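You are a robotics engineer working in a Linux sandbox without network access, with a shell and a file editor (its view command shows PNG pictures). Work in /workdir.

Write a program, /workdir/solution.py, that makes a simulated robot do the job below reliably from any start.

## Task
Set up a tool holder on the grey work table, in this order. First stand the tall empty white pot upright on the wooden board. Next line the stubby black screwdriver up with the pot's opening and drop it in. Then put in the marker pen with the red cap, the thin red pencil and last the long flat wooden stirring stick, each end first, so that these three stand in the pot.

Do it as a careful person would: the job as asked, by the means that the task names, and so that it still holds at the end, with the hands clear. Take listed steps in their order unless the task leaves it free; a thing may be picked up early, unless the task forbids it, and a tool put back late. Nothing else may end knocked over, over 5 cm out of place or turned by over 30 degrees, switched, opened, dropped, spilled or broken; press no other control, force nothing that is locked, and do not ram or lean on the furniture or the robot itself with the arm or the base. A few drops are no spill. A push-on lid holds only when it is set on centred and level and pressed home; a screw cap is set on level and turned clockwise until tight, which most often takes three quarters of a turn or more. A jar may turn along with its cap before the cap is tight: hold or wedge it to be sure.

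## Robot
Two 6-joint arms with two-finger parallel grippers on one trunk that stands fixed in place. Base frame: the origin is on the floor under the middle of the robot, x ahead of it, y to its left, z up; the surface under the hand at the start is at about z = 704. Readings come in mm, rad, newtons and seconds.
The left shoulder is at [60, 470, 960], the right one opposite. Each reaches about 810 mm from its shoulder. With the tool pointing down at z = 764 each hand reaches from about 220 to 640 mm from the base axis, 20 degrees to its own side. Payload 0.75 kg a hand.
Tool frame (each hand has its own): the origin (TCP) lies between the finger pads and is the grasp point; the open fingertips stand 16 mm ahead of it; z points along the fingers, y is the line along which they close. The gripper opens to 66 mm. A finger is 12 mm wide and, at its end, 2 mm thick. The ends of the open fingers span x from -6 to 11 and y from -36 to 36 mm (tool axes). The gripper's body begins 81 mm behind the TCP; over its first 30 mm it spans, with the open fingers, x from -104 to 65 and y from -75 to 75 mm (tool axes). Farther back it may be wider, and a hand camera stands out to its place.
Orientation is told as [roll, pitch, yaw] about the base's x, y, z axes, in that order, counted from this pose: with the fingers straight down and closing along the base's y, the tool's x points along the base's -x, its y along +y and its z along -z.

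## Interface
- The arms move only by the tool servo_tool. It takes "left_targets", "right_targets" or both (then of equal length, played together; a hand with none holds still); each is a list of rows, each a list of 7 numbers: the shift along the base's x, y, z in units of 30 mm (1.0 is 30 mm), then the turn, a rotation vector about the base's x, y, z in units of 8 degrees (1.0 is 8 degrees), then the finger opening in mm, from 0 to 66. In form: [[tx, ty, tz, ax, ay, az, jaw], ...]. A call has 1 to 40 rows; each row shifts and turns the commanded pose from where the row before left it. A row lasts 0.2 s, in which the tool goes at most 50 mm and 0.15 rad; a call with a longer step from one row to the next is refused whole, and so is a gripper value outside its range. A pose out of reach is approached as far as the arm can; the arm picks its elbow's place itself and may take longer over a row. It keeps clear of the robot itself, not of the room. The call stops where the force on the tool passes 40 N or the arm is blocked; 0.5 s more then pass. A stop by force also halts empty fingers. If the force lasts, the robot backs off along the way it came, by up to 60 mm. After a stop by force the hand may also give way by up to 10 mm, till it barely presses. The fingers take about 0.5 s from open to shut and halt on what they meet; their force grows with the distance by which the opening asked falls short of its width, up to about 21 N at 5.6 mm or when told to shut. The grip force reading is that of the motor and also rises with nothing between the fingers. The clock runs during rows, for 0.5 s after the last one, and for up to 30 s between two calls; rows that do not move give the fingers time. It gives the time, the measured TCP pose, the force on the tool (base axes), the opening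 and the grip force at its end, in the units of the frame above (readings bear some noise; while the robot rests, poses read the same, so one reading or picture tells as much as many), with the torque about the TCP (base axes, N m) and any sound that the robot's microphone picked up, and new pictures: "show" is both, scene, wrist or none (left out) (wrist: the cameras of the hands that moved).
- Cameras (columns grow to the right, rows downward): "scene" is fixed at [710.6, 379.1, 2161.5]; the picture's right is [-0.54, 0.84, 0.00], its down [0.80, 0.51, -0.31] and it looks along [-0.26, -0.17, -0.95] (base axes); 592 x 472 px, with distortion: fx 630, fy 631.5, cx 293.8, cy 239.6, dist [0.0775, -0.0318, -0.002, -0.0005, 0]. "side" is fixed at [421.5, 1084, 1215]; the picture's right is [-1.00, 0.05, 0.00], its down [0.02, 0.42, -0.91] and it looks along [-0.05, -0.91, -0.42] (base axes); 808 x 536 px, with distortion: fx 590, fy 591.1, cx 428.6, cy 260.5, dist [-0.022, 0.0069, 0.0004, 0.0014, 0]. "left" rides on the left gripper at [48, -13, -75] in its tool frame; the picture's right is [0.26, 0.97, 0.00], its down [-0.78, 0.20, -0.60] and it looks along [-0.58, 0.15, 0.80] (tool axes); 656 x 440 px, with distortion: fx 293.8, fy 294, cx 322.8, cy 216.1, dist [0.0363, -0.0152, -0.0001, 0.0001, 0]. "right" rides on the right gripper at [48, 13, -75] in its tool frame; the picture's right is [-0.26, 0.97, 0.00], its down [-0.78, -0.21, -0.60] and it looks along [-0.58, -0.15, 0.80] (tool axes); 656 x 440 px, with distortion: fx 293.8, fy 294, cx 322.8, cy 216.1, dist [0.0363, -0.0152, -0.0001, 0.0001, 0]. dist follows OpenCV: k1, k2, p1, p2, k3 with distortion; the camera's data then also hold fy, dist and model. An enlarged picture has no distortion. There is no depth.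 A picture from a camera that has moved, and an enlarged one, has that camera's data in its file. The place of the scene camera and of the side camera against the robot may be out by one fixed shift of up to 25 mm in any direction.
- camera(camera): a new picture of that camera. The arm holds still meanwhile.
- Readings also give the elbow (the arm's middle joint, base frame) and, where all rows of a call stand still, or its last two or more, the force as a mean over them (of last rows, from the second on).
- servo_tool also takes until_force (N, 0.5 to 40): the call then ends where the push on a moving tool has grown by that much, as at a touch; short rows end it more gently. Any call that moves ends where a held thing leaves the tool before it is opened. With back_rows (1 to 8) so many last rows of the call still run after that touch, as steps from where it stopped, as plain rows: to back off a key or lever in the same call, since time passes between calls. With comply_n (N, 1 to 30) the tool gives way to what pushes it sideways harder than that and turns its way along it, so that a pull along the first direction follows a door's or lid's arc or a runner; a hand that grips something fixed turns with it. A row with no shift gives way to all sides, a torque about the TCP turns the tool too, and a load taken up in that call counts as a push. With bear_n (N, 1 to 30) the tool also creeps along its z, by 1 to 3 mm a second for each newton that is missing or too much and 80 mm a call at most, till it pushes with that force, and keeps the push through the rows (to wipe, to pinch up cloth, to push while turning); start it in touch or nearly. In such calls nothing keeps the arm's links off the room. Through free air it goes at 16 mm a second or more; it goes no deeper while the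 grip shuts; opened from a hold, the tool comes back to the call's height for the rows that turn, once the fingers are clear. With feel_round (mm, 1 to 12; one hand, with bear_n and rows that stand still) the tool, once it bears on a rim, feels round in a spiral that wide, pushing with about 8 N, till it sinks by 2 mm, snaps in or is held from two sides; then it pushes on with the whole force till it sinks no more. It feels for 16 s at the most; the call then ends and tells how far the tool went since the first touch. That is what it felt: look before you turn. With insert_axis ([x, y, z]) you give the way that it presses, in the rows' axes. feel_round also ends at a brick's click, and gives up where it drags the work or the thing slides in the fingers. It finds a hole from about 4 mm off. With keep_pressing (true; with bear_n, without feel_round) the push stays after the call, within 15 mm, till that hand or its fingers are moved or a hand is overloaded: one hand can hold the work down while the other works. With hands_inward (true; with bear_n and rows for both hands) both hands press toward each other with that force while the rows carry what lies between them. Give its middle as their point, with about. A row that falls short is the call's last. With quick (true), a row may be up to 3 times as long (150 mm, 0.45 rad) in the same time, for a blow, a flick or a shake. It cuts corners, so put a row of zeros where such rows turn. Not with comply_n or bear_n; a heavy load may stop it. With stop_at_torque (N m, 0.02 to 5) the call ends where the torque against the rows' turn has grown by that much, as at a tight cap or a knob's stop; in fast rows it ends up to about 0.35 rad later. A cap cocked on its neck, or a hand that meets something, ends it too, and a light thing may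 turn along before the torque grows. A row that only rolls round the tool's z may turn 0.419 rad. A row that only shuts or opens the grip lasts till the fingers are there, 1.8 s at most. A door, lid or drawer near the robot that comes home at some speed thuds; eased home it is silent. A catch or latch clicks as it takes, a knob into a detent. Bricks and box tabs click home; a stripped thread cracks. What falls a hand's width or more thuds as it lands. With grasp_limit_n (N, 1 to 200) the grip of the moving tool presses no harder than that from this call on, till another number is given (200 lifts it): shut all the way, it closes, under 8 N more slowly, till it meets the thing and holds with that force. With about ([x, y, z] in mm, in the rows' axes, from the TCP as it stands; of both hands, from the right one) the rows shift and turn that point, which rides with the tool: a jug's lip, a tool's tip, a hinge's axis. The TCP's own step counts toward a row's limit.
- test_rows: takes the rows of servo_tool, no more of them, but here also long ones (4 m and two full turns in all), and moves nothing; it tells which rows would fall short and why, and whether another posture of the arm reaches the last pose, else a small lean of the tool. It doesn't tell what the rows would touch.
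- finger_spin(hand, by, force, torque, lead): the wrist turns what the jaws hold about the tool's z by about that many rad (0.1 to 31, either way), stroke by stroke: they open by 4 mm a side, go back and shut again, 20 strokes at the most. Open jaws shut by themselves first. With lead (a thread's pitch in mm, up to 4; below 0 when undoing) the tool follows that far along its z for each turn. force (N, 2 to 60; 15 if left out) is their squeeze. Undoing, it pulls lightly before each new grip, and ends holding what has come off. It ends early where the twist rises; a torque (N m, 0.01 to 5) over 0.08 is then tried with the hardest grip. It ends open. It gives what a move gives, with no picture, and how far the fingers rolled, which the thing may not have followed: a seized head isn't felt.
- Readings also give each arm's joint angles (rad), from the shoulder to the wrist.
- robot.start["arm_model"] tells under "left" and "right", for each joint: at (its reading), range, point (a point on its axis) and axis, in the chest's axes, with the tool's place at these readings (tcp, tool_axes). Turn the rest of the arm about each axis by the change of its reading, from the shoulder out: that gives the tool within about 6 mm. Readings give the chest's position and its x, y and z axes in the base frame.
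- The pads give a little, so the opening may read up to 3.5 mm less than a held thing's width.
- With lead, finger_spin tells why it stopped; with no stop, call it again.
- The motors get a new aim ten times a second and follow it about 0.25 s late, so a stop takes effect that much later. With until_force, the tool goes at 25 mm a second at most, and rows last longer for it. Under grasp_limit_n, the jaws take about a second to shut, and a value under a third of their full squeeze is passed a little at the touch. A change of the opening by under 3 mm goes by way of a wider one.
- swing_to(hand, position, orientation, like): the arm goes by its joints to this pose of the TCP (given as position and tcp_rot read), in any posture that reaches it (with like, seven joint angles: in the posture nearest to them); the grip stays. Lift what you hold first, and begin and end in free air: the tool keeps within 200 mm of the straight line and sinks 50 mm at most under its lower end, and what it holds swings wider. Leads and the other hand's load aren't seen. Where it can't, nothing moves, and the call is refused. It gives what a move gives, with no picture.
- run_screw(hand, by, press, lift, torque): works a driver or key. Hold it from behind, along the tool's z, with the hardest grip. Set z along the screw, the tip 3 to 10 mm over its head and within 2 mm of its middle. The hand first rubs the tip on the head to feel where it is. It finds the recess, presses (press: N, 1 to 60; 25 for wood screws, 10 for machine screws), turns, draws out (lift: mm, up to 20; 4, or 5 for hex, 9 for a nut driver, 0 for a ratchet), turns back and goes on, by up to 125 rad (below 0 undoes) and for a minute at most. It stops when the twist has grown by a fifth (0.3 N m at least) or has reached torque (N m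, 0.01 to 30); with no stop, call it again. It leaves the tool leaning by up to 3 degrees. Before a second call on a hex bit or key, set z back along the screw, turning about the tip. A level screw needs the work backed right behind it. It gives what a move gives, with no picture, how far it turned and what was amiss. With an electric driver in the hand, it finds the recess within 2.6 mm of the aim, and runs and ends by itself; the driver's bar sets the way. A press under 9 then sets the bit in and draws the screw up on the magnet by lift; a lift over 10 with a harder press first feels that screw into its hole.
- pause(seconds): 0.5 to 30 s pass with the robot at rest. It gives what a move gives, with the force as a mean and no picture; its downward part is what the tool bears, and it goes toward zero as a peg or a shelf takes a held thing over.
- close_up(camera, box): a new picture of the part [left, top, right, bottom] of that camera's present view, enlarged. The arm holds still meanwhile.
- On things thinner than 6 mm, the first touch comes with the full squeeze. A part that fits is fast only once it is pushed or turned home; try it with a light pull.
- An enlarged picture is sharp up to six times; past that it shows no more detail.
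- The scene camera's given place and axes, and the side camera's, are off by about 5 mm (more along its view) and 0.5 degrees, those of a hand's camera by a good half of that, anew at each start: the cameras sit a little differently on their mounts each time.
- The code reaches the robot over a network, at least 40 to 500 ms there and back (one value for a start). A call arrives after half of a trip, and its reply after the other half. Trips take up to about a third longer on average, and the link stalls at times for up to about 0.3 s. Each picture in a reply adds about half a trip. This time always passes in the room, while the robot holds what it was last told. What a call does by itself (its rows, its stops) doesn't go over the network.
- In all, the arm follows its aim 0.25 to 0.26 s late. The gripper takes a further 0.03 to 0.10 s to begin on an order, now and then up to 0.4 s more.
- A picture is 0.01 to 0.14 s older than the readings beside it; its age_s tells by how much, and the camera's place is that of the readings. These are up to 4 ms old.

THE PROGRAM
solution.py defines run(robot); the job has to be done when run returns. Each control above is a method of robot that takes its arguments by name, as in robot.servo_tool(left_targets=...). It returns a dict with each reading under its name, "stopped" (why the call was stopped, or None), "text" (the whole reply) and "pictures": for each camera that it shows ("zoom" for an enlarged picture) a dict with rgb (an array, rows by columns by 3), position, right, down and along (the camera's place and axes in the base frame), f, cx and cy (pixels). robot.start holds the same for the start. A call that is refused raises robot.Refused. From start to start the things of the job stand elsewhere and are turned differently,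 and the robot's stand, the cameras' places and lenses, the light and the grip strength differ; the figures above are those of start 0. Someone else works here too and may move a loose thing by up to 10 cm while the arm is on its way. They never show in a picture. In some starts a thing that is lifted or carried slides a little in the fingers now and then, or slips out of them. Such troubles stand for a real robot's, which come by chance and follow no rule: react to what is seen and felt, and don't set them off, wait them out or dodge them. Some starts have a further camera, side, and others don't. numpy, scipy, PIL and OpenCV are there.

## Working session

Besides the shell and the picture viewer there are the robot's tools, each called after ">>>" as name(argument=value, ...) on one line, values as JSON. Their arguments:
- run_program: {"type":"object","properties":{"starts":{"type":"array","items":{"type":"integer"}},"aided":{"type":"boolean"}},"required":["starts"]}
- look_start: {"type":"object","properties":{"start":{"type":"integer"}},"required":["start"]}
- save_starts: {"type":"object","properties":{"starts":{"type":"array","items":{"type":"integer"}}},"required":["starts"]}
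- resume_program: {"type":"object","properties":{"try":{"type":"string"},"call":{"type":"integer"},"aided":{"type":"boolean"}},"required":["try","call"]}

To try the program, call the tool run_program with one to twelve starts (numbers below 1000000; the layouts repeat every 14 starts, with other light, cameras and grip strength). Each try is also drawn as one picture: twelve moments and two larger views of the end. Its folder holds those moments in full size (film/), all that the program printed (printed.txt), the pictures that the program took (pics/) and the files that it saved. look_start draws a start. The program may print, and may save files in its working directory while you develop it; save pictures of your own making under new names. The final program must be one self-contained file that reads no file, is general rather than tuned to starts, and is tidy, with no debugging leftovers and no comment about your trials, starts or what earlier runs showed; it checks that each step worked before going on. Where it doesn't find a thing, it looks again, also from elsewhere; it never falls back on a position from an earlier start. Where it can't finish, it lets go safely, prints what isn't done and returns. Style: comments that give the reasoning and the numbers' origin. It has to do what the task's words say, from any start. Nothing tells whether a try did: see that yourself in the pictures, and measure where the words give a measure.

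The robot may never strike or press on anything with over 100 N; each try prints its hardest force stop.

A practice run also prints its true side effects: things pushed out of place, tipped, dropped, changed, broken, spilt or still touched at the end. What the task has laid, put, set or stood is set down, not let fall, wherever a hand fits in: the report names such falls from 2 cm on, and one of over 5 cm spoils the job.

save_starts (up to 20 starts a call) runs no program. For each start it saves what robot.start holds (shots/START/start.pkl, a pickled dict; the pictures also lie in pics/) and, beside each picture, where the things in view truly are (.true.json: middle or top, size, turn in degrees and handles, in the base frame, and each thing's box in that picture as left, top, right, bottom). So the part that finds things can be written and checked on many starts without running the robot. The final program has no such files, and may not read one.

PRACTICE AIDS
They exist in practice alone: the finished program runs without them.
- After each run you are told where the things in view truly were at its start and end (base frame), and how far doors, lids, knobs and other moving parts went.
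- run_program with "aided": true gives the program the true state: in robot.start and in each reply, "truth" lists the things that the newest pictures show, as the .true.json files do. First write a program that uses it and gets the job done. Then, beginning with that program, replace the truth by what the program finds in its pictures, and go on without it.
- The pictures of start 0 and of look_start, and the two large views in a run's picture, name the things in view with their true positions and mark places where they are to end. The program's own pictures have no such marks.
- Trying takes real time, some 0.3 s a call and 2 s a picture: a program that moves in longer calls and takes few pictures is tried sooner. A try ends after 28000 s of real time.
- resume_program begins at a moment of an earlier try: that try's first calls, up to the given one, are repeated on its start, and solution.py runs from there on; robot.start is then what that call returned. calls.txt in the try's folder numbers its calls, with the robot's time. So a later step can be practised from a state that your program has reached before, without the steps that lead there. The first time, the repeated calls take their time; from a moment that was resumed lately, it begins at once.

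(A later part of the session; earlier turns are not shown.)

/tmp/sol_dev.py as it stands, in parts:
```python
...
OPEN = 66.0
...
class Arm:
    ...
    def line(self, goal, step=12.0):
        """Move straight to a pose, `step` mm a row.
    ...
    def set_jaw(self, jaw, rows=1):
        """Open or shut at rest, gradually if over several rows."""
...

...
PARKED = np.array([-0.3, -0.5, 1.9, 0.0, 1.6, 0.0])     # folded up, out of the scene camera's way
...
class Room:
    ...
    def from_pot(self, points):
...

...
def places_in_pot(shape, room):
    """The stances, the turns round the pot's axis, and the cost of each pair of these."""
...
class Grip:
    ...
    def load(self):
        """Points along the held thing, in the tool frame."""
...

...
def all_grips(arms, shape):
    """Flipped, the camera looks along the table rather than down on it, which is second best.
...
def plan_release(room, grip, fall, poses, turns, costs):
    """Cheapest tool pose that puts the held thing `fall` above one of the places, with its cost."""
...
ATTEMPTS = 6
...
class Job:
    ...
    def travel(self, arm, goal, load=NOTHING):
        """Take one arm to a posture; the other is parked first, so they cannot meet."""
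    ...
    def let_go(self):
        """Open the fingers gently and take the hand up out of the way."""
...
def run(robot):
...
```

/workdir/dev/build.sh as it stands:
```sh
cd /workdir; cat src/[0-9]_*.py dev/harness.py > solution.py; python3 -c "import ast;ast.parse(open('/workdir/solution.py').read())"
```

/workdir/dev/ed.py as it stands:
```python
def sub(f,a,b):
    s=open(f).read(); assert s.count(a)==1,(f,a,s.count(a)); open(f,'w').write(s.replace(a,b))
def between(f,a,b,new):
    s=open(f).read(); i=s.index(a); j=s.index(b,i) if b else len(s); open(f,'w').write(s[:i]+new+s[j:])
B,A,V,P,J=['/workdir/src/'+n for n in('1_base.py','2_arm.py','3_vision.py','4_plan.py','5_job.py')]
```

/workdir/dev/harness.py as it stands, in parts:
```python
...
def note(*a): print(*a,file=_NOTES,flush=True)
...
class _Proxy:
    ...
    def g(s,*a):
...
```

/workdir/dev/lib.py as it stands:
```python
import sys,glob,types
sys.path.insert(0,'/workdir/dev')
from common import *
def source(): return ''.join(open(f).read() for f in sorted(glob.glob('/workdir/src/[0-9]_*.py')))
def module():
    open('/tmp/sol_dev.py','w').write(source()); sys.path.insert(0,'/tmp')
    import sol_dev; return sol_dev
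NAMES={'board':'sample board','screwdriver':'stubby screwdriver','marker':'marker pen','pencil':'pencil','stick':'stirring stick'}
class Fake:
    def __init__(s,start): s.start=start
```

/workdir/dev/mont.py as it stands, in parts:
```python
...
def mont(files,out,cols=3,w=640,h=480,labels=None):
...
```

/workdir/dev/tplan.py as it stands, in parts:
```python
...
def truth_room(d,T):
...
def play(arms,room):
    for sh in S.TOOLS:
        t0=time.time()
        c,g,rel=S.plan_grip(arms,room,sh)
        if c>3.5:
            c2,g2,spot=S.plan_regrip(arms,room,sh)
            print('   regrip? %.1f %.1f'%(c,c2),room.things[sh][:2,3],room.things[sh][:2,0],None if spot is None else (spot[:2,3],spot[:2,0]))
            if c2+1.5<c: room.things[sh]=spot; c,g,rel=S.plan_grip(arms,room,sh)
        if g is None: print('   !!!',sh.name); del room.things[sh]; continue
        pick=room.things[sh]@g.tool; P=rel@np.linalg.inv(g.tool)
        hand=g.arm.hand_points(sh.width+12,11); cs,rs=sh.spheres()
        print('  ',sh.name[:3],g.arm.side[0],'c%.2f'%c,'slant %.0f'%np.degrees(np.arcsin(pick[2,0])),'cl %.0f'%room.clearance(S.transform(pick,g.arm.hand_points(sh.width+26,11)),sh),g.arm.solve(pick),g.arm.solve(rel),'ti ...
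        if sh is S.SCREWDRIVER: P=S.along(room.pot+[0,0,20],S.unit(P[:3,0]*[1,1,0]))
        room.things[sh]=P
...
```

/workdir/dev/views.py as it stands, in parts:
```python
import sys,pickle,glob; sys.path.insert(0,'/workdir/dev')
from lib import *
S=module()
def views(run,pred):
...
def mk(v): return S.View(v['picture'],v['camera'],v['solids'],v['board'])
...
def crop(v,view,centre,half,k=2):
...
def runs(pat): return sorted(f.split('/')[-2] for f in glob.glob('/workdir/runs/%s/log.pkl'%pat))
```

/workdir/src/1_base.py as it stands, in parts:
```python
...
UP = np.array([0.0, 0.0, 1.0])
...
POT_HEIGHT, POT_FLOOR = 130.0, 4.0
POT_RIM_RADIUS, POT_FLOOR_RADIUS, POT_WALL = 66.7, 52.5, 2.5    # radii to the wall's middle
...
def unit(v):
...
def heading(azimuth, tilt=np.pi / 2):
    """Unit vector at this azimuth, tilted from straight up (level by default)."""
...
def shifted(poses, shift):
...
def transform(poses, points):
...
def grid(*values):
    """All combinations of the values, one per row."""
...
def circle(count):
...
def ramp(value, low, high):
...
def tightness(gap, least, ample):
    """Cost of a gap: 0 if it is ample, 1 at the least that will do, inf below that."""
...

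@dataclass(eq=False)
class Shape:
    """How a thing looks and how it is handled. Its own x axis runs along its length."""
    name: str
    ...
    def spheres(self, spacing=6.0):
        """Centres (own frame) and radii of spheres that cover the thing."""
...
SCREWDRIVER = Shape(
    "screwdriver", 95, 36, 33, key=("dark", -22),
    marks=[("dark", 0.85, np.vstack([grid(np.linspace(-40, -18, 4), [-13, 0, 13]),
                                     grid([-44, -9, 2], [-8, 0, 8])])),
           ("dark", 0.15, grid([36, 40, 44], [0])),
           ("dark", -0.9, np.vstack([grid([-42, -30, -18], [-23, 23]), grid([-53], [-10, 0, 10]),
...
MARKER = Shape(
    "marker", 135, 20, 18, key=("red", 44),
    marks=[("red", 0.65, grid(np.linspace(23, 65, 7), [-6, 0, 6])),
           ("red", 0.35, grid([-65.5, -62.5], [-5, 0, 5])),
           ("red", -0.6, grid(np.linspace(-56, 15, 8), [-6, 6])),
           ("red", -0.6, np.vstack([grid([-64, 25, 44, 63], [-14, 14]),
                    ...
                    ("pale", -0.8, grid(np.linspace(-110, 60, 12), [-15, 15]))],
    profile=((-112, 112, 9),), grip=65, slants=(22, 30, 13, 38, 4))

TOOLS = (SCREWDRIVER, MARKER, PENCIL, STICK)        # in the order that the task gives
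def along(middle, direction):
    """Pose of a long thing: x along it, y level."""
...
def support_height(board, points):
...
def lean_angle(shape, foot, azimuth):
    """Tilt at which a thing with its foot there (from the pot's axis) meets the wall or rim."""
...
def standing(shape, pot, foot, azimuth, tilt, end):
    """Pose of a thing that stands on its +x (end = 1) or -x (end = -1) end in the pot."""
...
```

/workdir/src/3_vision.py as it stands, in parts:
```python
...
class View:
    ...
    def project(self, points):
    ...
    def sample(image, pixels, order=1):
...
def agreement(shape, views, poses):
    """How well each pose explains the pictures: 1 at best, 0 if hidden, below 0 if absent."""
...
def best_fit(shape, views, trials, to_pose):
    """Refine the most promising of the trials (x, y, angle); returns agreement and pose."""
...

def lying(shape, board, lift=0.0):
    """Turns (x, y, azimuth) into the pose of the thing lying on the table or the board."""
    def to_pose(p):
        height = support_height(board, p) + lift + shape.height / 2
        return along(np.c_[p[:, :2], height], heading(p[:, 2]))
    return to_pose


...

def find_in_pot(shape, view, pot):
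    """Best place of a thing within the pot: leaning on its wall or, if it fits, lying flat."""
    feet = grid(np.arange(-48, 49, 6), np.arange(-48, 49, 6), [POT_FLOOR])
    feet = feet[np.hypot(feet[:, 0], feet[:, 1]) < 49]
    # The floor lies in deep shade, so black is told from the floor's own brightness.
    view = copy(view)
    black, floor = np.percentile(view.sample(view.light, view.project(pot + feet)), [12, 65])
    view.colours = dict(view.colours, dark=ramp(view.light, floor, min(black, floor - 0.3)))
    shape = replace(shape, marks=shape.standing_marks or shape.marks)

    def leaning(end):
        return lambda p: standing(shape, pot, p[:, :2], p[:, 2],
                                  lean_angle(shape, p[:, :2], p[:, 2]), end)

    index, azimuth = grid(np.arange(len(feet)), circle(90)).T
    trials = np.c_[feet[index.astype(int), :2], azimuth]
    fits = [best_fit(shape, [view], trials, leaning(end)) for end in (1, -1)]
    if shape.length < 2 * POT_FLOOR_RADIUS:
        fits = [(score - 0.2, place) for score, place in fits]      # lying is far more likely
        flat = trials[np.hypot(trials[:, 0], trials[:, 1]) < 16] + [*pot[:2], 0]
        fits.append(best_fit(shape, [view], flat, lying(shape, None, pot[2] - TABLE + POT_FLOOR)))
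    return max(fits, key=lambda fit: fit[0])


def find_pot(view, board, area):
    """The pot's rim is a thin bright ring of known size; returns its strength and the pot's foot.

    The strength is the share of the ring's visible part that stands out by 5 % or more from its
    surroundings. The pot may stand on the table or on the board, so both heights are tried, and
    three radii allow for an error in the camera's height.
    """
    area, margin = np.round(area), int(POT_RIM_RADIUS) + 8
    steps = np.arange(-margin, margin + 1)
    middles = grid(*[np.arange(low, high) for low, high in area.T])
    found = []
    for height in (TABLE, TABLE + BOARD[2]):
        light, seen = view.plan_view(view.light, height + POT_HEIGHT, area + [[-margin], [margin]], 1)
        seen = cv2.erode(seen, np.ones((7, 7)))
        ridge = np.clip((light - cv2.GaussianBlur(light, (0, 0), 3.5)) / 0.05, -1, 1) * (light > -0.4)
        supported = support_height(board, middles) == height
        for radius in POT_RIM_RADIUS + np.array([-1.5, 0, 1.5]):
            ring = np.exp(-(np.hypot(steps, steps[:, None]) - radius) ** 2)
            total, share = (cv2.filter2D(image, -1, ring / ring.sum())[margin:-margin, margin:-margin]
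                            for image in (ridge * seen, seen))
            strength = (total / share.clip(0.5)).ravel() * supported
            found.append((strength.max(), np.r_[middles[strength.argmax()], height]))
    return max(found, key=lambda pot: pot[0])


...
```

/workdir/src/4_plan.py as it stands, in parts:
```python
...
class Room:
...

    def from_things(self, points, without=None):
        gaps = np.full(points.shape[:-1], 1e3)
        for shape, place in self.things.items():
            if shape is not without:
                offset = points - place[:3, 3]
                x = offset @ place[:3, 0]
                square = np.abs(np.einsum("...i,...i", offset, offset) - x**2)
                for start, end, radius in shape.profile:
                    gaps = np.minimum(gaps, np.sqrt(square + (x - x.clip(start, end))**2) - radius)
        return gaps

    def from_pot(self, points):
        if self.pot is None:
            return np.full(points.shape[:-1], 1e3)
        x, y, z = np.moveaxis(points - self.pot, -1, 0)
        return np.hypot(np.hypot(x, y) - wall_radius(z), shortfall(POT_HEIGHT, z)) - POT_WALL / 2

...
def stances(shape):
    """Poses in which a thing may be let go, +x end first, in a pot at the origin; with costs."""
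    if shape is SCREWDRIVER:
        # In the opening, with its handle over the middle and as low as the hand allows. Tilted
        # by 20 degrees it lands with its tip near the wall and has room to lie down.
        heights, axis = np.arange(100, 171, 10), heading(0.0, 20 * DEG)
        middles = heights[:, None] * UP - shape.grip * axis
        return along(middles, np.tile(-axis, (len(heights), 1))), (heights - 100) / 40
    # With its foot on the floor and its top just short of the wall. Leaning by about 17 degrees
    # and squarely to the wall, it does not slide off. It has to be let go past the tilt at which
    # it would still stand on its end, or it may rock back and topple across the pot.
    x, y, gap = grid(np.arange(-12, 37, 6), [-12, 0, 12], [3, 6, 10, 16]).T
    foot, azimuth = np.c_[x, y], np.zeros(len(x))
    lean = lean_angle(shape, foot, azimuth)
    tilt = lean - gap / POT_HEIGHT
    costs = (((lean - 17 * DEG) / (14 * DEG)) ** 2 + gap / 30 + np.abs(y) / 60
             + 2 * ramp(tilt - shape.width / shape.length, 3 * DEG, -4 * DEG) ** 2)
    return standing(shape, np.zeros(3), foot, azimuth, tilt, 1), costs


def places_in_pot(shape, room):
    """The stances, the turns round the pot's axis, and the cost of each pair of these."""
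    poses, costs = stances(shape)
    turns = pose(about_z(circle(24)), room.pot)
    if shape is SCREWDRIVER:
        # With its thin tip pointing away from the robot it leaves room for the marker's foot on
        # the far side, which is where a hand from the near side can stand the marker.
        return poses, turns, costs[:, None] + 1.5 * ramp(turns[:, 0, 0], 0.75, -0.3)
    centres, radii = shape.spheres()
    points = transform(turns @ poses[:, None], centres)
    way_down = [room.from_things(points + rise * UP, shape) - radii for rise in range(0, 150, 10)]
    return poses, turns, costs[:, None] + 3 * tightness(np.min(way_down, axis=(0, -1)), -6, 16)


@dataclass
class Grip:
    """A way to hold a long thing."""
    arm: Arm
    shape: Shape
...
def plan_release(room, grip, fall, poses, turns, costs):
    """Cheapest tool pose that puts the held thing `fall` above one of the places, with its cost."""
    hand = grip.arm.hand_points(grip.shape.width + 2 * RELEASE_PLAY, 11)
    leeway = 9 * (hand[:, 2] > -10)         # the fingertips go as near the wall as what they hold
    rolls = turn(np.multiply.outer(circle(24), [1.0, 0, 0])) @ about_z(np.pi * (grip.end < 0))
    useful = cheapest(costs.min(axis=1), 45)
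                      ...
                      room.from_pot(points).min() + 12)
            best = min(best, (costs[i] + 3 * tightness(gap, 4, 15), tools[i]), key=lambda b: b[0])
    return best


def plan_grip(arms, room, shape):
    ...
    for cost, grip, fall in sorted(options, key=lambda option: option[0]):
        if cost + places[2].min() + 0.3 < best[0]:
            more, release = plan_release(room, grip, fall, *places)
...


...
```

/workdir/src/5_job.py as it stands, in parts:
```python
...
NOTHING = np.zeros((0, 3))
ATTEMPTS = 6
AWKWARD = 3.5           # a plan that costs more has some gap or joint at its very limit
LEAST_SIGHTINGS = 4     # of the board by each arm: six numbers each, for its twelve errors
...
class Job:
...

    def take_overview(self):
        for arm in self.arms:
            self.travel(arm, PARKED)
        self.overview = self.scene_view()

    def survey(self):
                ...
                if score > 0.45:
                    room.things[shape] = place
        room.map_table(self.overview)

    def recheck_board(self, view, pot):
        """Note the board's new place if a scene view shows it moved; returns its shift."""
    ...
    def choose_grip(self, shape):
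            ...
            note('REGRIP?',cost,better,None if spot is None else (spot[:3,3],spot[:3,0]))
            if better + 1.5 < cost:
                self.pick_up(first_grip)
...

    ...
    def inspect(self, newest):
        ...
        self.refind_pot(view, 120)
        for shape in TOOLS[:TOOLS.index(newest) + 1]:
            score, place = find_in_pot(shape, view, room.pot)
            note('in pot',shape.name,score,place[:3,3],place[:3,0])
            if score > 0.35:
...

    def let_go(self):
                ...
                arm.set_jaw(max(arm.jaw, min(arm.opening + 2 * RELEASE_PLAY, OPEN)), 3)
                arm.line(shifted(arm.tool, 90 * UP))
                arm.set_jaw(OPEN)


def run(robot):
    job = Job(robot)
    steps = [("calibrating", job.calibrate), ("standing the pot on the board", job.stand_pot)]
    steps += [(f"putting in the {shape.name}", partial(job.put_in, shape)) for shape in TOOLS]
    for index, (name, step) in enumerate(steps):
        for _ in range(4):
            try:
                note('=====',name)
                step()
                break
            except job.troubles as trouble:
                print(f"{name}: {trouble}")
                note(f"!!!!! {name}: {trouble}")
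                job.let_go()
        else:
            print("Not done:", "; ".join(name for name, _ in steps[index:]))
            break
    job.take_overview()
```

```bash
cd /workdir; cp -r src bak/src_012; cat > /tmp/e.py <<'EOF'
import sys; sys.path.insert(0,'/workdir/dev')
from ed import *
# per-thing gaps
between(P,"    def from_things(self","    def from_pot(self",'''    def from_thing(self, shape, points):
        offset = points - self.things[shape][:3, 3]
        x = offset @ self.things[shape][:3, 0]
        square = np.abs(np.einsum("...i,...i", offset, offset) - x**2)
        return np.minimum.reduce([np.sqrt(square + (x - x.clip(start, end))**2) - radius
                                  for start, end, radius in shape.profile])

    def from_things(self, points, without=None):
        gaps = [self.from_thing(shape, points) for shape in self.things if shape is not without]
        return np.minimum.reduce(gaps + [np.full(points.shape[:-1], 1e3)])

''')
sub(P,'''    x, y, gap = grid(np.arange(-12, 37, 6), [-12, 0, 12], [3, 6, 10, 16]).T
''','''    askew = [0] if shape is MARKER else [-12, 0, 12]        # the round marker would roll off
    x, y, gap = grid(np.arange(-12, 37, 6), askew, [3, 6, 10, 16]).T
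''')
between(P,"    points = transform(turns @ poses[:, None], centres)","\n\n@dataclass",'''    points = transform(turns @ poses[:, None], centres)
    way_down = np.array([points + rise * UP for rise in range(0, 150, 10)])
    costs = np.tile(costs[:, None], len(turns))
    for other in filter(room.in_pot, TOOLS):
        # The hand is good to about 5 mm. What stands gets twice the berth, as a touch upsets it.
        gaps = (room.from_thing(other, way_down) - radii).min(axis=(0, -1))
        costs += 3 * tightness(gaps, -6, 16 if other is SCREWDRIVER else 32)
    return poses, turns, costs - costs.min(initial=1e3)
''')
sub(P,"best = min(best, (costs[i] + 3 * tightness(gap, 4, 15), tools[i])","best = min(best, (costs[i] + 3 * tightness(gap, 4, 20), tools[i])")
sub(P,"        if cost + places[2].min() + 0.3 < best[0]:","        if cost + 0.3 < best[0]:")
sub(B,"profile=((-112, 112, 9),), grip=65","profile=((-112, 112, 11),), grip=65")
# screwdriver fit
between(V,"def find_in_pot(","def find_pot(",'''def find_in_pot(shape, view, pot, known=None):
    """Best place of a thing within the pot: leaning on its wall or, if it fits, lying flat."""
    feet = grid(np.arange(-48, 49, 6), np.arange(-48, 49, 6), [POT_FLOOR])
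    feet = feet[np.hypot(feet[:, 0], feet[:, 1]) < 49]
    # The floor lies in deep shade, so black is told from the floor's own brightness.
    view = copy(view)
    black, floor = np.percentile(view.sample(view.light, view.project(pot + feet)), [12, 65])
    view.colours = dict(view.colours, dark=ramp(view.light, floor, min(black, floor - 0.3)))
    shape = replace(shape, marks=shape.standing_marks or shape.marks)

    def leaning(end):
        return lambda p: standing(shape, pot, p[:, :2], p[:, 2],
                                  lean_angle(shape, p[:, :2], p[:, 2]), end)

    def flat(p):
        """The floor is hardly wider than the thing is long, which leaves 8 mm of play."""
        offset = p[:, :2] / np.maximum(np.linalg.norm(p[:, :2], axis=1, keepdims=True) / 8, 1)
        heights = np.full(len(p), POT_FLOOR + shape.height / 2)
        return along(pot + np.c_[offset, heights], heading(p[:, 2]))

    index, azimuth = grid(np.arange(len(feet)), circle(90)).T
    trials = np.c_[feet[index.astype(int), :2], azimuth]
    fits = [best_fit(shape, [view], trials, leaning(end)) for end in (1, -1)]
    if shape.length < 2 * POT_FLOOR_RADIUS:
        # Lying is far more likely, and most of all as it lay before others covered it in part.
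        fits = [(score - 0.3, place) for score, place in fits]
        fits.append(best_fit(shape, [view], grid([-4, 4], [-4, 4], circle(90)), flat))
        if known is not None:
            fits.append((1.3 * agreement(shape, [view], known[None])[0], known))
    return max(fits, key=lambda fit: fit[0])


''')
sub(V,'''def lying(shape, board, lift=0.0):''','''def lying(shape, board):''')
sub(V,"support_height(board, p) + lift + shape.height / 2","support_height(board, p) + shape.height / 2")
EOF
python3 /tmp/e.py
grep -n "is SCREWDRIVER\|is not SCREWDRIVER" src/*.py
cat > dev/tinpot.py <<'EOF'
import sys,time; sys.path.insert(0,'/workdir/dev')
from views import *
ims=[];L=[]
for r in sum([runs(p) for p in sys.argv[1:]],[]):
    known=None
    for v in views(r,lambda v:'inspect' in v['stack']):
        if 'mixing pot' not in v['T']: continue
        view=mk(v); c=np.array(v['T']['mixing pot']['centre'],float); t0=time.time()
        s,pot=S.find_pot(view,v['board'],c[:2]+np.array([[-20],[20]])); off=np.r_[pot[:2]-c[:2],0]
        im,pr=crop(v,view,c+[0,0,50],110); out=''
        for sh in S.TOOLS:
            sc,P=S.find_in_pot(sh,view,pot,None if known is None else S.shifted(known,pot)); t=v['T'].get(NAMES[sh.name]); there=t is not None and np.hypot(*(t['centre']-c)[:2])<70
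            if sh is S.SCREWDRIVER: known=S.shifted(P,-pot)
            if there:
                e=P[:3,3]-off-t['centre']; dy=(np.degrees(np.arctan2(P[1,0],P[0,0]))-t['yaw']+180)%360-180
                if sh is S.STICK: dy=(dy+90)%180-90
                out+=' | %.2f %3.0f %3.0f %3.0f y%4.0f'%(sc,*e,dy)
                a,b=pr(S.transform(P,np.array([[-.5,0,0],[.5,0,0]])*sh.length)); cv2.arrowedLine(im,tuple(map(int,a)),tuple(map(int,b)),(0,255,0),1,cv2.LINE_AA)
            else: out+=' | (%5.2f)               '%sc
        print(r[:11].ljust(11),v['call'],out,'%.1fs'%(time.time()-t0)); ims.append(im); L.append(r+' #%d'%v['call'])
mont(ims,'/tmp/m.png',4,330,330,L)
EOF
python3 dev/tinpot.py '011*'
```

```text
src/1_base.py:221:    radius = shape.height / 2 if shape is not SCREWDRIVER else shape.width / 2
src/1_base.py:236:    lift = POT_FLOOR + np.sin(tilt) * (shape.height / 2 if shape is not SCREWDRIVER else 2.0)
src/4_plan.py:205:    if shape is SCREWDRIVER:
src/4_plan.py:228:    if shape is SCREWDRIVER:
src/4_plan.py:239:        costs += 3 * tightness(gaps, -6, 16 if other is SCREWDRIVER else 32)
src/4_plan.py:279:    grips, ends = [], (1,) if shape is SCREWDRIVER else (1, -1)
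src/5_job.py:362:        left = arm.lower(release, 0 if grip.shape is SCREWDRIVER else 5)
011_start0  147  | 0.64  -1   1   0 y   2 | ( 0.03)                | ( 0.00)                | ( 0.08)                1.4s
011_start0  183  | 0.80  -1   1   0 y   2 | (-0.01)                | ( 0.00)                | ( 0.04)                1.3s
011_start0  231  | 0.71  -0   1   0 y   1 | 0.83  -0   4  -0 y   5 | ( 0.28)                | ( 0.05)                1.9s
011_start0  288  | 0.71  -0   2   0 y   1 | 0.82   2   3   0 y   6 | 0.91  -1  -1  -0 y   1 | ( 0.04)                1.3s
011_start0  347  | 0.63  -1   1   0 y  -0 | 0.98   1   1  -1 y   2 | 0.68   0  -1  -0 y   1 | 0.97  -5   4   4 y  -0 1.3s
011_start15 153  | 0.66   0  -2   0 y   0 | ( 0.00)                | ( 0.00)                | ( 0.12)                1.3s
011_start15 215  | 0.93   0  -1   0 y   0 | 0.87   1  -4  -1 y  -0 | ( 0.00)                | ( 0.11)                1.3s
011_start15 268  | 0.92   0  -1   0 y   0 | 0.86   2  -3  -1 y  -1 | 0.85   1  -8   1 y   6 | ( 0.08)                1.3s
011_start15 318  | 0.51  -2   6   0 y -16 | 0.98  -2   1  -0 y   0 | 0.78   3  -5   2 y   7 | 0.98  -0  -2  -8 y  13 1.4s
011_start6  141  | 0.64  -2  -1   0 y   1 | ( 0.00)                | ( 0.00)                | ( 0.09)                1.3s
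011_start6  235  | 0.42  -3  -1   0 y   1 | 1.00  -2  -2   1 y  -1 | ( 0.17)                | ( 0.00)                1.3s
011_start6  299  | 0.38   8 -23  25 y  56 | 1.00  -0  -3   1 y  -1 | 0.79   2   0  -0 y  -0 | ( 0.00)                1.3s
011_start6  359  | 0.77   9 -23  25 y  58 | 0.88  -1  -3  -0 y   1 | 0.76  -7   8   2 y-154 | 0.93 -14  -1   0 y  -6 1.3s
011_start9  145  | 0.73  -1  -1   0 y  -1 | ( 0.00)                | ( 0.00)                | ( 0.07)                1.3s
011_start9  242  | 0.82  -1  -2   0 y  -1 | 0.96  -0  -3  -0 y  -4 | ( 0.27)                | ( 0.00)                1.3s
011_start9  308  | 0.79  -2  -2   0 y  -1 | 0.96  -0  -2  -0 y  -2 | 0.85  -5   6   1 y  -2 | ( 0.00)                1.6s
011_start9  369  | 0.91  -1  -2   0 y  -1 | 0.90   1  -3  -0 y  -2 | 0.85  -7   2   2 y   8 | 0.93  -5 -13   1 y -57 1.5s
011_start9  377  | 0.88  -1  -2   0 y  -1 | 0.84   1  -2  -0 y  -2 | 0.85  -6   2   2 y  11 | 0.94  -7 -12   1 y -57 1.5s
```

```bash
cd /workdir; cat > /tmp/e.py <<'EOF'
import sys; sys.path.insert(0,'/workdir/dev')
from ed import *
between(V,"    if shape.length < 2 * POT_FLOOR_RADIUS:","    return max(fits",'''    if shape.length < 2 * POT_FLOOR_RADIUS:
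        # Lying is far more likely, and most of all as it lay before others covered it in part.
        fits = ([(score - 0.3, place) for score, place in fits] if known is None
                else [(1.3 * agreement(shape, [view], known[None])[0], known)])
        fits.append(best_fit(shape, [view], grid([-4, 4], [-4, 4], circle(90)), flat))
''')
sub(J,'''        for shape in TOOLS[:TOOLS.index(newest) + 1]:
            score, place = find_in_pot(shape, view, room.pot)
''','''        room.things.pop(newest, None)
        for shape in TOOLS[:TOOLS.index(newest) + 1]:
            score, place = find_in_pot(shape, view, room.pot, room.things.get(shape))
''')
sub(J,'''                room.things[shape] = place
            elif shape is newest:
                room.things.pop(shape, None)
''','''                room.things[shape] = place
''')
sub(J,"AWKWARD = 3.5  ","AWKWARD = 2.5  ")
sub(J,"if better + 1.5 < cost:","if better + 1.0 < cost:")
between(J,"def run(robot):",None,'''def run(robot):
    job = Job(robot)
    steps = [("calibrating", job.calibrate), ("standing the pot on the board", job.stand_pot)]
    steps += [(f"putting in the {shape.name}", partial(job.put_in, shape)) for shape in TOOLS]
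    for index, (name, step) in enumerate(steps):
        for _ in range(ATTEMPTS):
            try:
                note('=====',name)
                step()
                break
            except job.troubles as trouble:
                print(f"Setback while {name}: {trouble}")
                note(f"!!!!! {name}: {trouble}")
                job.let_go()
        else:
            print("Not done:", "; ".join(name for name, _ in steps[index:]))
            break
    with suppress(*job.troubles):
        job.park()
''')
sub(J,'''    def take_overview(self):
        for arm in self.arms:
            self.travel(arm, PARKED)
''','''    def park(self):
        for arm in self.arms:
            self.travel(arm, PARKED)

    def take_overview(self):
        self.park()
''')
sub(J,'''                arm.line(shifted(arm.tool, 90 * UP))
                arm.set_jaw(OPEN)
''','''                with suppress(*self.troubles):
                    arm.line(shifted(arm.tool, 90 * UP))
                    arm.set_jaw(OPEN)
''')
sub(J,"ATTEMPTS = 6","ATTEMPTS = 5")
EOF
python3 /tmp/e.py; sed -i 's/if c>3.5:/if c>S.AWKWARD:/; s/c2+1.5<c/c2+1.0<c/' dev/tplan.py; sh dev/build.sh; nproc; time python3 dev/tplan.py 0 1 2 3 4 5 6 7 8 9 10 11 12 13 | sed 's/\[[^]]*\] \[[^]]*\] tilt/tilt/' | cut -c1-150
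```

```text
2
0 pot left [458.  29. 716.] [ 0.28  0.39  1.89 -0.    0.75  1.59] [ 0.93  0.73  1.22 -0.08  1.1   2.27] off 0 0.3s
   regrip? 3.7 2.9 [ 353. -187.] [-1.   -0.09] (array([ 385., -315.]), array([-1.,  0.]))
   scr r c3.69 slant 34 cl 8 tilt 20 az 30 z 109 gap 16 foot 159 1.4s
   regrip? 3.6 2.9 [ 364. -133.] [-1.    0.07] (array([ 428., -133.]), array([-1.,  0.]))
   mar r c3.56 slant -31 cl 20 tilt 10 az -90 z 72 gap -1 foot 12 6.8s
   regrip? 2.6 0.8 [ 505. -195.] [-0.98 -0.17] (array([ 505., -163.]), array([-0.94,  0.34]))
   pen r c0.60 slant 30 cl 24 tilt 10 az 75 z 89 gap 6 foot 15 11.8s
   sti l c0.65 slant 13 cl 293 tilt 10 az 165 z 123 gap 39 foot 13 0.9s
1 pot left [389.  36. 716.] [ 0.41  0.31  2.02  0.02  0.7  -1.69] [ 1.    0.55  1.56 -0.06  0.94 -1.06] off 0 0.3s
   scr r c1.15 slant 35 cl 53 tilt 20 az 30 z 109 gap 16 foot 149 0.4s
   regrip? 5.1 2.6 [ 430. -120.] [1. 0.] (array([ 430., -184.]), array([ 0.5 , -0.87]))
   mar r c1.46 slant 38 cl 30 tilt 9 az 105 z 72 gap 4 foot 8 6.2s
   pen r c1.61 slant -45 cl 114 tilt 11 az -105 z 89 gap 5 foot 16 1.1s
   sti l c0.20 slant 22 cl 206 tilt 10 az -45 z 123 gap 40 foot 12 0.8s
2 pot left [381. 100. 716.] [-0.07 -0.06  2.57  0.02  0.52  1.48] [ 1.01  0.47  1.7  -0.12  0.92  2.65] off 0 0.2s
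   scr r c1.20 slant 35 cl 43 tilt 20 az 45 z 109 gap 16 foot 167 0.4s
   regrip? 3.1 2.3 [402. -93.] [ 0.97 -0.24] (array([402., -93.]), array([ 0.94, -0.34]))
   mar r c3.14 slant 31 cl 12 tilt 10 az -75 z 72 gap -1 foot 12 6.5s
   pen r c0.93 slant 30 cl 99 tilt 11 az 105 z 89 gap 5 foot 16 1.0s
   sti l c0.45 slant 22 cl 249 tilt 10 az -180 z 123 gap 41 foot 13 0.8s
3 pot left [415. -41. 716.] [ 0.67  0.25  2.12 -0.03  0.66  1.74] [ 1.03  0.81  1.07 -0.06  1.16  2.1 ] off 0 0.2s
   scr r c1.07 slant 35 cl 36 tilt 20 az -30 z 109 gap 16 foot 180 0.3s
   mar r c0.95 slant 38 cl 36 tilt 12 az 105 z 72 gap 5 foot 7 0.7s
   pen r c0.94 slant 38 cl 19 tilt 10 az 30 z 89 gap 6 foot 13 1.4s
   sti l c0.19 slant 22 cl 202 tilt 10 az -135 z 123 gap 36 foot 15 0.8s
4 pot left [381. -52. 716.] [ 0.83  0.18  2.24 -0.01  0.61  1.62] [ 1.06  0.75  1.19 -0.03  1.1   1.86] off 0 0.3s
   scr r c0.80 slant 35 cl 41 tilt 20 az -30 z 109 gap 16 foot 236 0.3s
   mar r c2.26 slant -45 cl 25 tilt 9 az 90 z 72 gap 4 foot 12 0.8s
   pen r c0.63 slant 30 cl 256 tilt 11 az 165 z 89 gap 5 foot 13 1.2s
   sti l c0.57 slant 22 cl 280 tilt 10 az -120 z 123 gap 19 foot 12 0.9s
5 pot left [465.  92. 716.] [0.26 0.14 2.29 0.   0.59 1.57] [ 0.84  0.59  1.49 -0.07  0.97  2.18] off 0 0.2s
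   scr r c2.40 slant 44 cl 12 tilt 20 az -30 z 129 gap 18 foot 216 0.4s
   mar l c2.07 slant -38 cl 13 tilt 9 az -120 z 72 gap 4 foot 10 1.4s
   pen r c2.06 slant 45 cl 26 tilt 7 az -180 z 90 gap 5 foot 12 3.0s
   sti l c0.16 slant 22 cl 253 tilt 10 az 90 z 123 gap 44 foot 16 0.8s
6 pot left [ 407. -137.  716.] [ 0.6   0.58  1.66  0.71  0.75 -1.76] [ 1.02  0.93  0.93  0.4   0.87 -1.04] off 0 0.3s
   scr r c1.12 slant 35 cl 69 tilt 20 az -30 z 109 gap 16 foot 167 0.3s
   regrip? 4.5 1.1 [ 555. -293.] [-0.95  0.31] (array([ 555., -293.]), array([-0.5 , -0.87]))
   mar r c0.87 slant 38 cl 79 tilt 12 az 105 z 72 gap 5 foot 7 6.1s
   pen r c1.94 slant -30 cl 26 tilt 7 az 30 z 90 gap 8 foot 12 0.9s
   sti l c0.91 slant 13 cl 110 tilt 10 az -135 z 123 gap 22 foot 15 0.8s
7 pot left [345. 134. 716.] [ 0.33  0.58  1.55  0.01  1.13 -1.5 ] [ 0.77  0.7   1.27  0.06  1.26 -1.08] off 0 0.2s
   scr r c1.45 slant 25 cl 25 tilt 20 az 30 z 119 gap 17 foot 148 0.3s
   mar l c1.91 slant -38 cl 12 tilt 12 az -105 z 72 gap 5 foot 7 0.7s
   pen r c1.08 slant 30 cl 194 tilt 11 az 120 z 89 gap 4 foot 15 1.5s
   sti l c0.12 slant 22 cl 210 tilt 10 az -45 z 123 gap 45 foot 12 0.8s
8 pot left [550.  37. 716.] [0.56 0.25 2.17 0.33 0.52 1.85] [0.75 0.85 1.01 0.14 1.02 2.25] off 0 0.2s
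   scr r c1.51 slant 35 cl 95 tilt 20 az -15 z 129 gap 15 foot 246 0.4s
   regrip? 3.2 3.3 [ 458. -258.] [-1.    0.05] (array([ 490., -290.]), array([-0.94,  0.34]))
   mar r c3.25 slant 38 cl 11 tilt 10 az -150 z 72 gap -1 foot 11 6.3s
   pen r c1.77 slant 45 cl 41 tilt 7 az -90 z 90 gap 6 foot 18 2.4s
   sti l c0.88 slant 13 cl 166 tilt 10 az 105 z 123 gap 36 foot 16 0.8s
9 pot left [442. -13. 716.] [ 0.58  0.37  1.93 -0.01  0.74 -1.51] [ 0.96  0.77  1.14 -0.05  1.13 -1.11] off 0 0.2s
   scr r c1.76 slant 25 cl 11 tilt 20 az -15 z 119 gap 17 foot 178 0.3s
   regrip? 5.2 1.2 [ 554. -194.] [ 0.48 -0.87] (array([ 554., -194.]), array([-0.17, -0.98]))
   mar r c0.96 slant 38 cl 76 tilt 12 az 90 z 72 gap 5 foot 6 6.1s
   pen r c1.03 slant 38 cl 23 tilt 7 az -90 z 90 gap 5 foot 18 2.1s
   sti l c0.22 slant 22 cl 227 tilt 10 az -150 z 123 gap 39 foot 13 0.8s
10 pot right [ 388. -146.  716.] [ 1.03  0.88  1.01 -0.12  0.99  0.83] [0.65 0.32 1.99 0.   0.55 0.4 ] off 0 0.4s
   scr r c1.94 slant 25 cl 11 tilt 20 az -30 z 119 gap 17 foot 249 0.4s
   mar r c1.50 slant 38 cl 18 tilt 12 az 105 z 72 gap 5 foot 7 0.9s
   pen r c1.15 slant 30 cl 34 tilt 11 az 165 z 89 gap 5 foot 13 1.3s
   sti l c0.97 slant 22 cl 170 tilt 10 az 60 z 123 gap 31 foot 12 1.6s
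11 pot left [384. -40. 716.] [ 0.66  0.19  2.22 -0.03  0.62  1.72] [ 1.08  0.75  1.19 -0.07  1.11  2.16] off 0 0.2s
   scr r c1.57 slant 25 cl 81 tilt 20 az -30 z 119 gap 17 foot 190 0.3s
   mar r c0.85 slant 38 cl 77 tilt 12 az 105 z 72 gap 5 foot 7 0.7s
   pen r c0.76 slant 30 cl 228 tilt 11 az 165 z 89 gap 5 foot 13 1.0s
   sti l c0.73 slant 13 cl 270 tilt 10 az -105 z 123 gap 18 foot 12 0.9s
12 pot left [462. -81. 716.] [ 0.46  0.52  1.78  0.63  1.02 -2.31] [ 0.88  0.87  1.05  0.48  0.87 -1.22] off 0 0.3s
   scr r c1.95 slant -25 cl 130 tilt 20 az -30 z 119 gap 17 foot 172 0.3s
   mar r c2.40 slant 36 cl 26 tilt 12 az 105 z 72 gap 5 foot 7 1.0s
   pen r c0.98 slant 30 cl 79 tilt 8 az 60 z 90 gap 5 foot 19 1.1s
   sti l c0.20 slant 22 cl 123 tilt 10 az -135 z 123 gap 37 foot 15 0.8s
13 pot left [400.  47. 716.] [ 0.65  0.15  2.28 -0.03  0.6  -1.42] [ 0.96  0.54  1.57 -0.06  0.93 -1.1 ] off 0 0.2s
   scr r c0.79 slant 35 cl 26 tilt 20 az 30 z 109 gap 16 foot 157 0.3s
   mar r c2.14 slant -38 cl 12 tilt 10 az 120 z 72 gap 5 foot 4 2.0s
   pen r c0.73 slant 30 cl 155 tilt 11 az -15 z 89 gap 5 foot 12 0.9s
   sti l c0.46 slant 22 cl 301 tilt 10 az -105 z 123 gap 24 foot 13 0.8s
real	1m39.560s
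user	1m34.722s
sys	0m4.087s
```

```bash
cd /workdir; cat > /tmp/t.py <<'EOF'
import sys; sys.path.insert(0,'/workdir/dev')
from tplan import *
np.set_printoptions(precision=1,linewidth=200)
print('az      ',np.arange(0,360,30.))
for s in (0,2,3,5,6,7,8):
    d,T=load(s); arms,room=truth_room(d,T)
    room.pot=room.board[:3,3]+[0,0,6]; room.things={}
    poses,turns,costs=S.places_in_pot(S.MARKER,room)
    for arm in arms:
      for fl in (0,1):
        row=[]
        for k in range(0,24,2):
            row.append(min(g.cost+S.plan_release(room,g,0,poses,turns[k:k+1],costs[:,k:k+1])[0] for g in S.all_grips([arm],S.MARKER) if g.cost<1 and g.end==1 and (round(g.cost*10)%2==fl)))
        print(s,arm.side[0],fl,np.array(row),'to pot %.0f'%np.degrees(np.arctan2(*(room.pot-arm.shoulder)[1::-1])),'d %.0f'%np.linalg.norm((room.pot-arm.shoulder)[:2]))
EOF
python3 /tmp/t.py; for r in 0 6 9 15; do grep -h "PLAN screw\|in pot screw" runs/011_start$r/notes.txt | head -2; done
```

```text
az       [  0.  30.  60.  90. 120. 150. 180. 210. 240. 270. 300. 330.]
0 l 0 [0.3 0.4 2.3 2.3 2.4 2.1 2.3 1.9 0.4 0.3 0.2 0.2] to pot -48 d 594
0 l 1 [0.8 0.9 2.8 2.8 3.5 2.7 2.8 2.4 0.9 0.8 0.9 0.7] to pot -48 d 594
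0 r 0 [1.1 0.6 0.7 1.1 2.4 5.3 2.4 2.1 2.7 2.3 3.4 3.2] to pot 51 d 638
0 r 1 [1.3 1.1 1.7 1.1 2.9 6.  2.9 2.6 3.5 2.8 3.9 3.7] to pot 51 d 638
2 l 0 [0.3 0.2 0.2 0.5 1.8 1.4 0.4 0.2 0.2 0.3 0.4 0.4] to pot -49 d 490
2 l 1 [0.8 0.7 0.7 1.  1.8 1.8 0.9 0.7 0.7 0.8 0.9 0.9] to pot -49 d 490
2 r 0 [3.  1.6 1.9 2.9 3.  3.9 3.2 2.2 2.9 2.2 3.1 4. ] to pot 61 d 654
2 r 1 [3.5 1.5 2.2 1.4 3.5 5.  4.7 3.7 4.2 2.7 3.6 5.1] to pot 61 d 654
3 l 0 [0.5 2.3 3.  2.2 2.7 2.2 2.4 3.4 1.5 0.4 0.3 0.3] to pot -55 d 622
3 l 1 [1.  2.8 3.5 2.7 3.6 3.2 3.8 3.9 1.3 0.8 1.  0.9] to pot -55 d 622
3 r 0 [0.2 0.2 0.3 0.2 0.3 0.4 2.  2.1 2.5 2.2 1.  0.4] to pot 50 d 557
3 r 1 [0.7 0.7 0.9 0.7 0.8 0.9 2.5 3.1 3.4 2.7 1.5 0.9] to pot 50 d 557
5 l 0 [0.2 0.3 0.4 2.1 2.1 2.2 2.3 0.6 0.4 0.2 0.2 0.3] to pot -43 d 554
5 l 1 [0.7 0.8 0.9 2.6 3.  3.3 2.8 1.  0.9 0.7 0.7 0.9] to pot -43 d 554
5 r 0 [inf inf inf inf inf 3.9 3.3 2.2 2.9 2.3 4.1 inf] to pot 54 d 693
5 r 1 [inf inf 7.7 6.9 inf 5.5 3.8 2.7 3.5 2.8 4.6 inf] to pot 54 d 693
6 l 0 [inf 4.2 3.6 2.2 2.9 2.2 3.6 4.3 inf inf inf inf] to pot -60 d 699
6 l 1 [inf 5.4 4.1 2.7 4.2 3.2 4.1 5.5 inf 7.8 inf 7.7] to pot -60 d 699
6 r 0 [0.3 0.5 0.4 0.3 0.2 0.2 0.4 1.5 1.4 0.4 0.2 0.2] to pot 44 d 481
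6 r 1 [0.8 0.9 0.9 0.8 0.7 0.7 0.9 1.7 1.7 0.9 0.7 0.7] to pot 44 d 481
7 l 0 [0.3 0.2 0.2 0.3 1.4 0.8 0.3 0.2 0.3 0.3 0.5 0.5] to pot -50 d 440
7 l 1 [0.8 0.7 0.7 0.8 1.3 1.3 0.8 0.7 0.8 0.8 1.  0.9] to pot -50 d 440
7 r 0 [inf 3.9 inf inf 4.1 3.5 4.4 3.2 3.1 2.2 3.1 4.3] to pot 65 d 668
7 r 1 [5.4 2.7 3.2 2.8 4.2 4.2 4.9 4.  5.  2.7 3.6 5.5] to pot 65 d 668
8 l 0 [2.  3.5 5.7 2.4 2.1 2.6 2.3 4.4 3.5 2.9 2.8 1.8] to pot -41 d 654
8 l 1 [1.9 4.  6.5 2.9 2.6 3.5 2.8 4.9 4.  2.2 1.3 1.7] to pot -41 d 654
8 r 0 [inf inf inf inf inf 4.2 3.1 2.4 2.7 3.1 4.2 inf] to pot 46 d 705
8 r 1 [inf inf inf inf inf 5.6 3.6 2.9 3.2 3.6 5.1 inf] to pot 46 d 705
PLAN screwdriver right cost 4.01 end 1 slant 34 lean 15 goal [453.48  31.24 825.33] [-0.3  -0.17 -0.94]
in pot screwdriver 0.6704137921333313 [473.01  41.84 736.5 ] [-0.77 -0.63  0.  ]
PLAN screwdriver right cost 1.11 end 1 slant 35 lean -0 goal [ 403.48 -128.24  825.33] [-0.3   0.17 -0.94]
in pot screwdriver 0.5792628526687622 [ 423.58 -133.58  736.5 ] [-0.69  0.72  0.  ]
PLAN screwdriver right cost 1.59 end 1 slant 25 lean -0 goal [427.73 -23.05 835.33] [-0.33  0.09 -0.94]
in pot screwdriver 0.6146966814994812 [459.09 -33.29 736.5 ] [-0.99  0.14  0.  ]
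PLAN screwdriver right cost 1.17 end 1 slant 35 lean -0 goal [381.48  31.24 825.33] [-0.3  -0.17 -0.94]
in pot screwdriver 0.6255310028791428 [404.86  33.82 736.5 ] [-0.88 -0.48  0.  ]
```

```bash
cd /workdir; cat > /tmp/e.py <<'EOF'
import sys; sys.path.insert(0,'/workdir/dev')
from ed import *
between(P,"        # With its thin tip pointing away","    centres, radii = shape.spheres()\n    points = transform(turns",'''        # It will lie across the floor with its handle on the side that it leans to. The side
        # away from the marker's arm has to stay free: there that arm stands the marker best.
        marker = room.things.get(MARKER, turns[0])[:3, 3]
        shoulder = min(room.shoulders, key=lambda point: np.linalg.norm(point - marker))
        away = unit((room.pot - shoulder) * [1, 1, 0])
        return poses, turns, costs[:, None] + 3 * ramp(turns[:, :3, 0] @ away, -0.4, 1) ** 2
''')
EOF
python3 /tmp/e.py;  sh dev/build.sh; (python3 dev/tplan.py 0 1 2 3 4 5 6 > /tmp/a.txt & python3 dev/tplan.py 7 8 9 10 11 12 13 > /tmp/b.txt; wait); cat /tmp/a.txt /tmp/b.txt | grep -v "sti \|pen " | sed 's/\[[^]]*\] \[[^]]*\] tilt/tilt/; s/\[[^]]*\] \[[^]]*\] off/off/' | cut -c1-130
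```

```text
0 pot left [458.  29. 716.] off 0 0.2s
   regrip? 4.3 3.5 [ 353. -187.] [-1.   -0.09] (array([ 385., -315.]), array([-1.,  0.]))
   scr r c4.25 slant 34 cl 8 tilt 20 az 165 z 129 gap 15 foot 181 1.3s
   regrip? 2.7 1.6 [ 364. -133.] [-1.    0.07] (array([ 428., -133.]), array([-1.,  0.]))
   mar r c1.32 slant 38 cl 29 tilt 9 az 45 z 72 gap 4 foot 12 5.6s
   regrip? 2.9 1.1 [ 505. -195.] [-0.98 -0.17] (array([ 505., -163.]), array([-0.94,  0.34]))
1 pot left [389.  36. 716.] off 0 0.2s
   scr r c1.48 slant 35 cl 53 tilt 20 az -45 z 119 gap 16 foot 178 0.3s
   regrip? 5.8 1.9 [ 430. -120.] [1. 0.] (array([ 430., -184.]), array([ 0.5 , -0.87]))
   mar r c0.74 slant 38 cl 30 tilt 12 az 75 z 72 gap 5 foot 7 5.8s
2 pot left [381. 100. 716.] off 0 0.2s
   scr r c1.72 slant 35 cl 43 tilt 20 az -180 z 129 gap 15 foot 197 0.5s
   mar r c2.42 slant -38 cl 26 tilt 7 az 90 z 72 gap 4 foot 9 1.4s
3 pot left [415. -41. 716.] off 0 0.2s
   scr r c1.33 slant 35 cl 36 tilt 20 az 165 z 119 gap 16 foot 182 0.4s
   mar r c1.11 slant 38 cl 36 tilt 12 az 30 z 72 gap 5 foot 7 0.8s
4 pot left [381. -52. 716.] off 0 0.3s
   scr r c0.98 slant 35 cl 41 tilt 20 az -45 z 109 gap 16 foot 236 0.3s
   mar r c2.31 slant -45 cl 25 tilt 12 az 90 z 72 gap 5 foot 7 0.8s
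5 pot left [465.  92. 716.] off 0 0.2s
   scr r c2.42 slant 44 cl 12 tilt 20 az 165 z 129 gap 18 foot 218 0.4s
   mar l c1.83 slant -38 cl 13 tilt 12 az 30 z 72 gap 5 foot 7 1.2s
6 pot left [ 407. -137.  716.] off 0 0.3s
   scr r c1.11 slant 35 cl 69 tilt 20 az -75 z 109 gap 16 foot 173 0.3s
   regrip? 5.6 1.1 [ 555. -293.] [-0.95  0.31] (array([ 555., -293.]), array([-0.5 , -0.87]))
   mar r c0.83 slant 38 cl 79 tilt 12 az 150 z 72 gap 5 foot 7 6.6s
7 pot left [345. 134. 716.] off 0 0.2s
   scr r c2.01 slant 25 cl 25 tilt 20 az -45 z 139 gap 17 foot 181 0.3s
   mar l c1.86 slant -38 cl 12 tilt 12 az -165 z 72 gap 5 foot 7 0.7s
8 pot left [550.  37. 716.] off 0 0.2s
   scr r c1.75 slant 35 cl 95 tilt 20 az -45 z 129 gap 15 foot 254 0.4s
   regrip? 3.1 3.1 [ 458. -258.] [-1.    0.05] (array([ 490., -290.]), array([-0.94,  0.34]))
   mar r c3.09 slant 38 cl 11 tilt 10 az -165 z 72 gap -1 foot 12 5.6s
9 pot left [442. -13. 716.] off 0 0.2s
   scr r c2.10 slant 25 cl 11 tilt 20 az 150 z 129 gap 17 foot 150 0.4s
   regrip? 5.2 1.0 [ 554. -194.] [ 0.48 -0.87] (array([ 554., -194.]), array([-0.17, -0.98]))
   mar r c0.78 slant 38 cl 76 tilt 12 az 15 z 72 gap 5 foot 7 5.5s
10 pot right [ 388. -146.  716.] off 0 0.4s
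   scr r c1.94 slant 25 cl 11 tilt 20 az 150 z 119 gap 17 foot 228 0.4s
   mar r c1.53 slant 38 cl 18 tilt 12 az -75 z 72 gap 5 foot 7 0.9s
11 pot left [384. -40. 716.] off 0 0.2s
   scr r c1.83 slant 25 cl 81 tilt 20 az -60 z 129 gap 17 foot 204 0.4s
   mar r c1.07 slant 38 cl 77 tilt 12 az 75 z 72 gap 5 foot 7 0.9s
12 pot left [462. -81. 716.] off 0 0.3s
   scr r c2.24 slant -25 cl 130 tilt 20 az 150 z 129 gap 17 foot 174 0.4s
   mar r c2.40 slant 36 cl 26 tilt 12 az 15 z 72 gap 5 foot 7 1.0s
13 pot left [400.  47. 716.] off 0 0.2s
   scr r c1.24 slant 35 cl 26 tilt 20 az 150 z 119 gap 16 foot 180 0.3s
   mar r c1.00 slant 38 cl 12 tilt 12 az 30 z 72 gap 5 foot 7 0.7s
```

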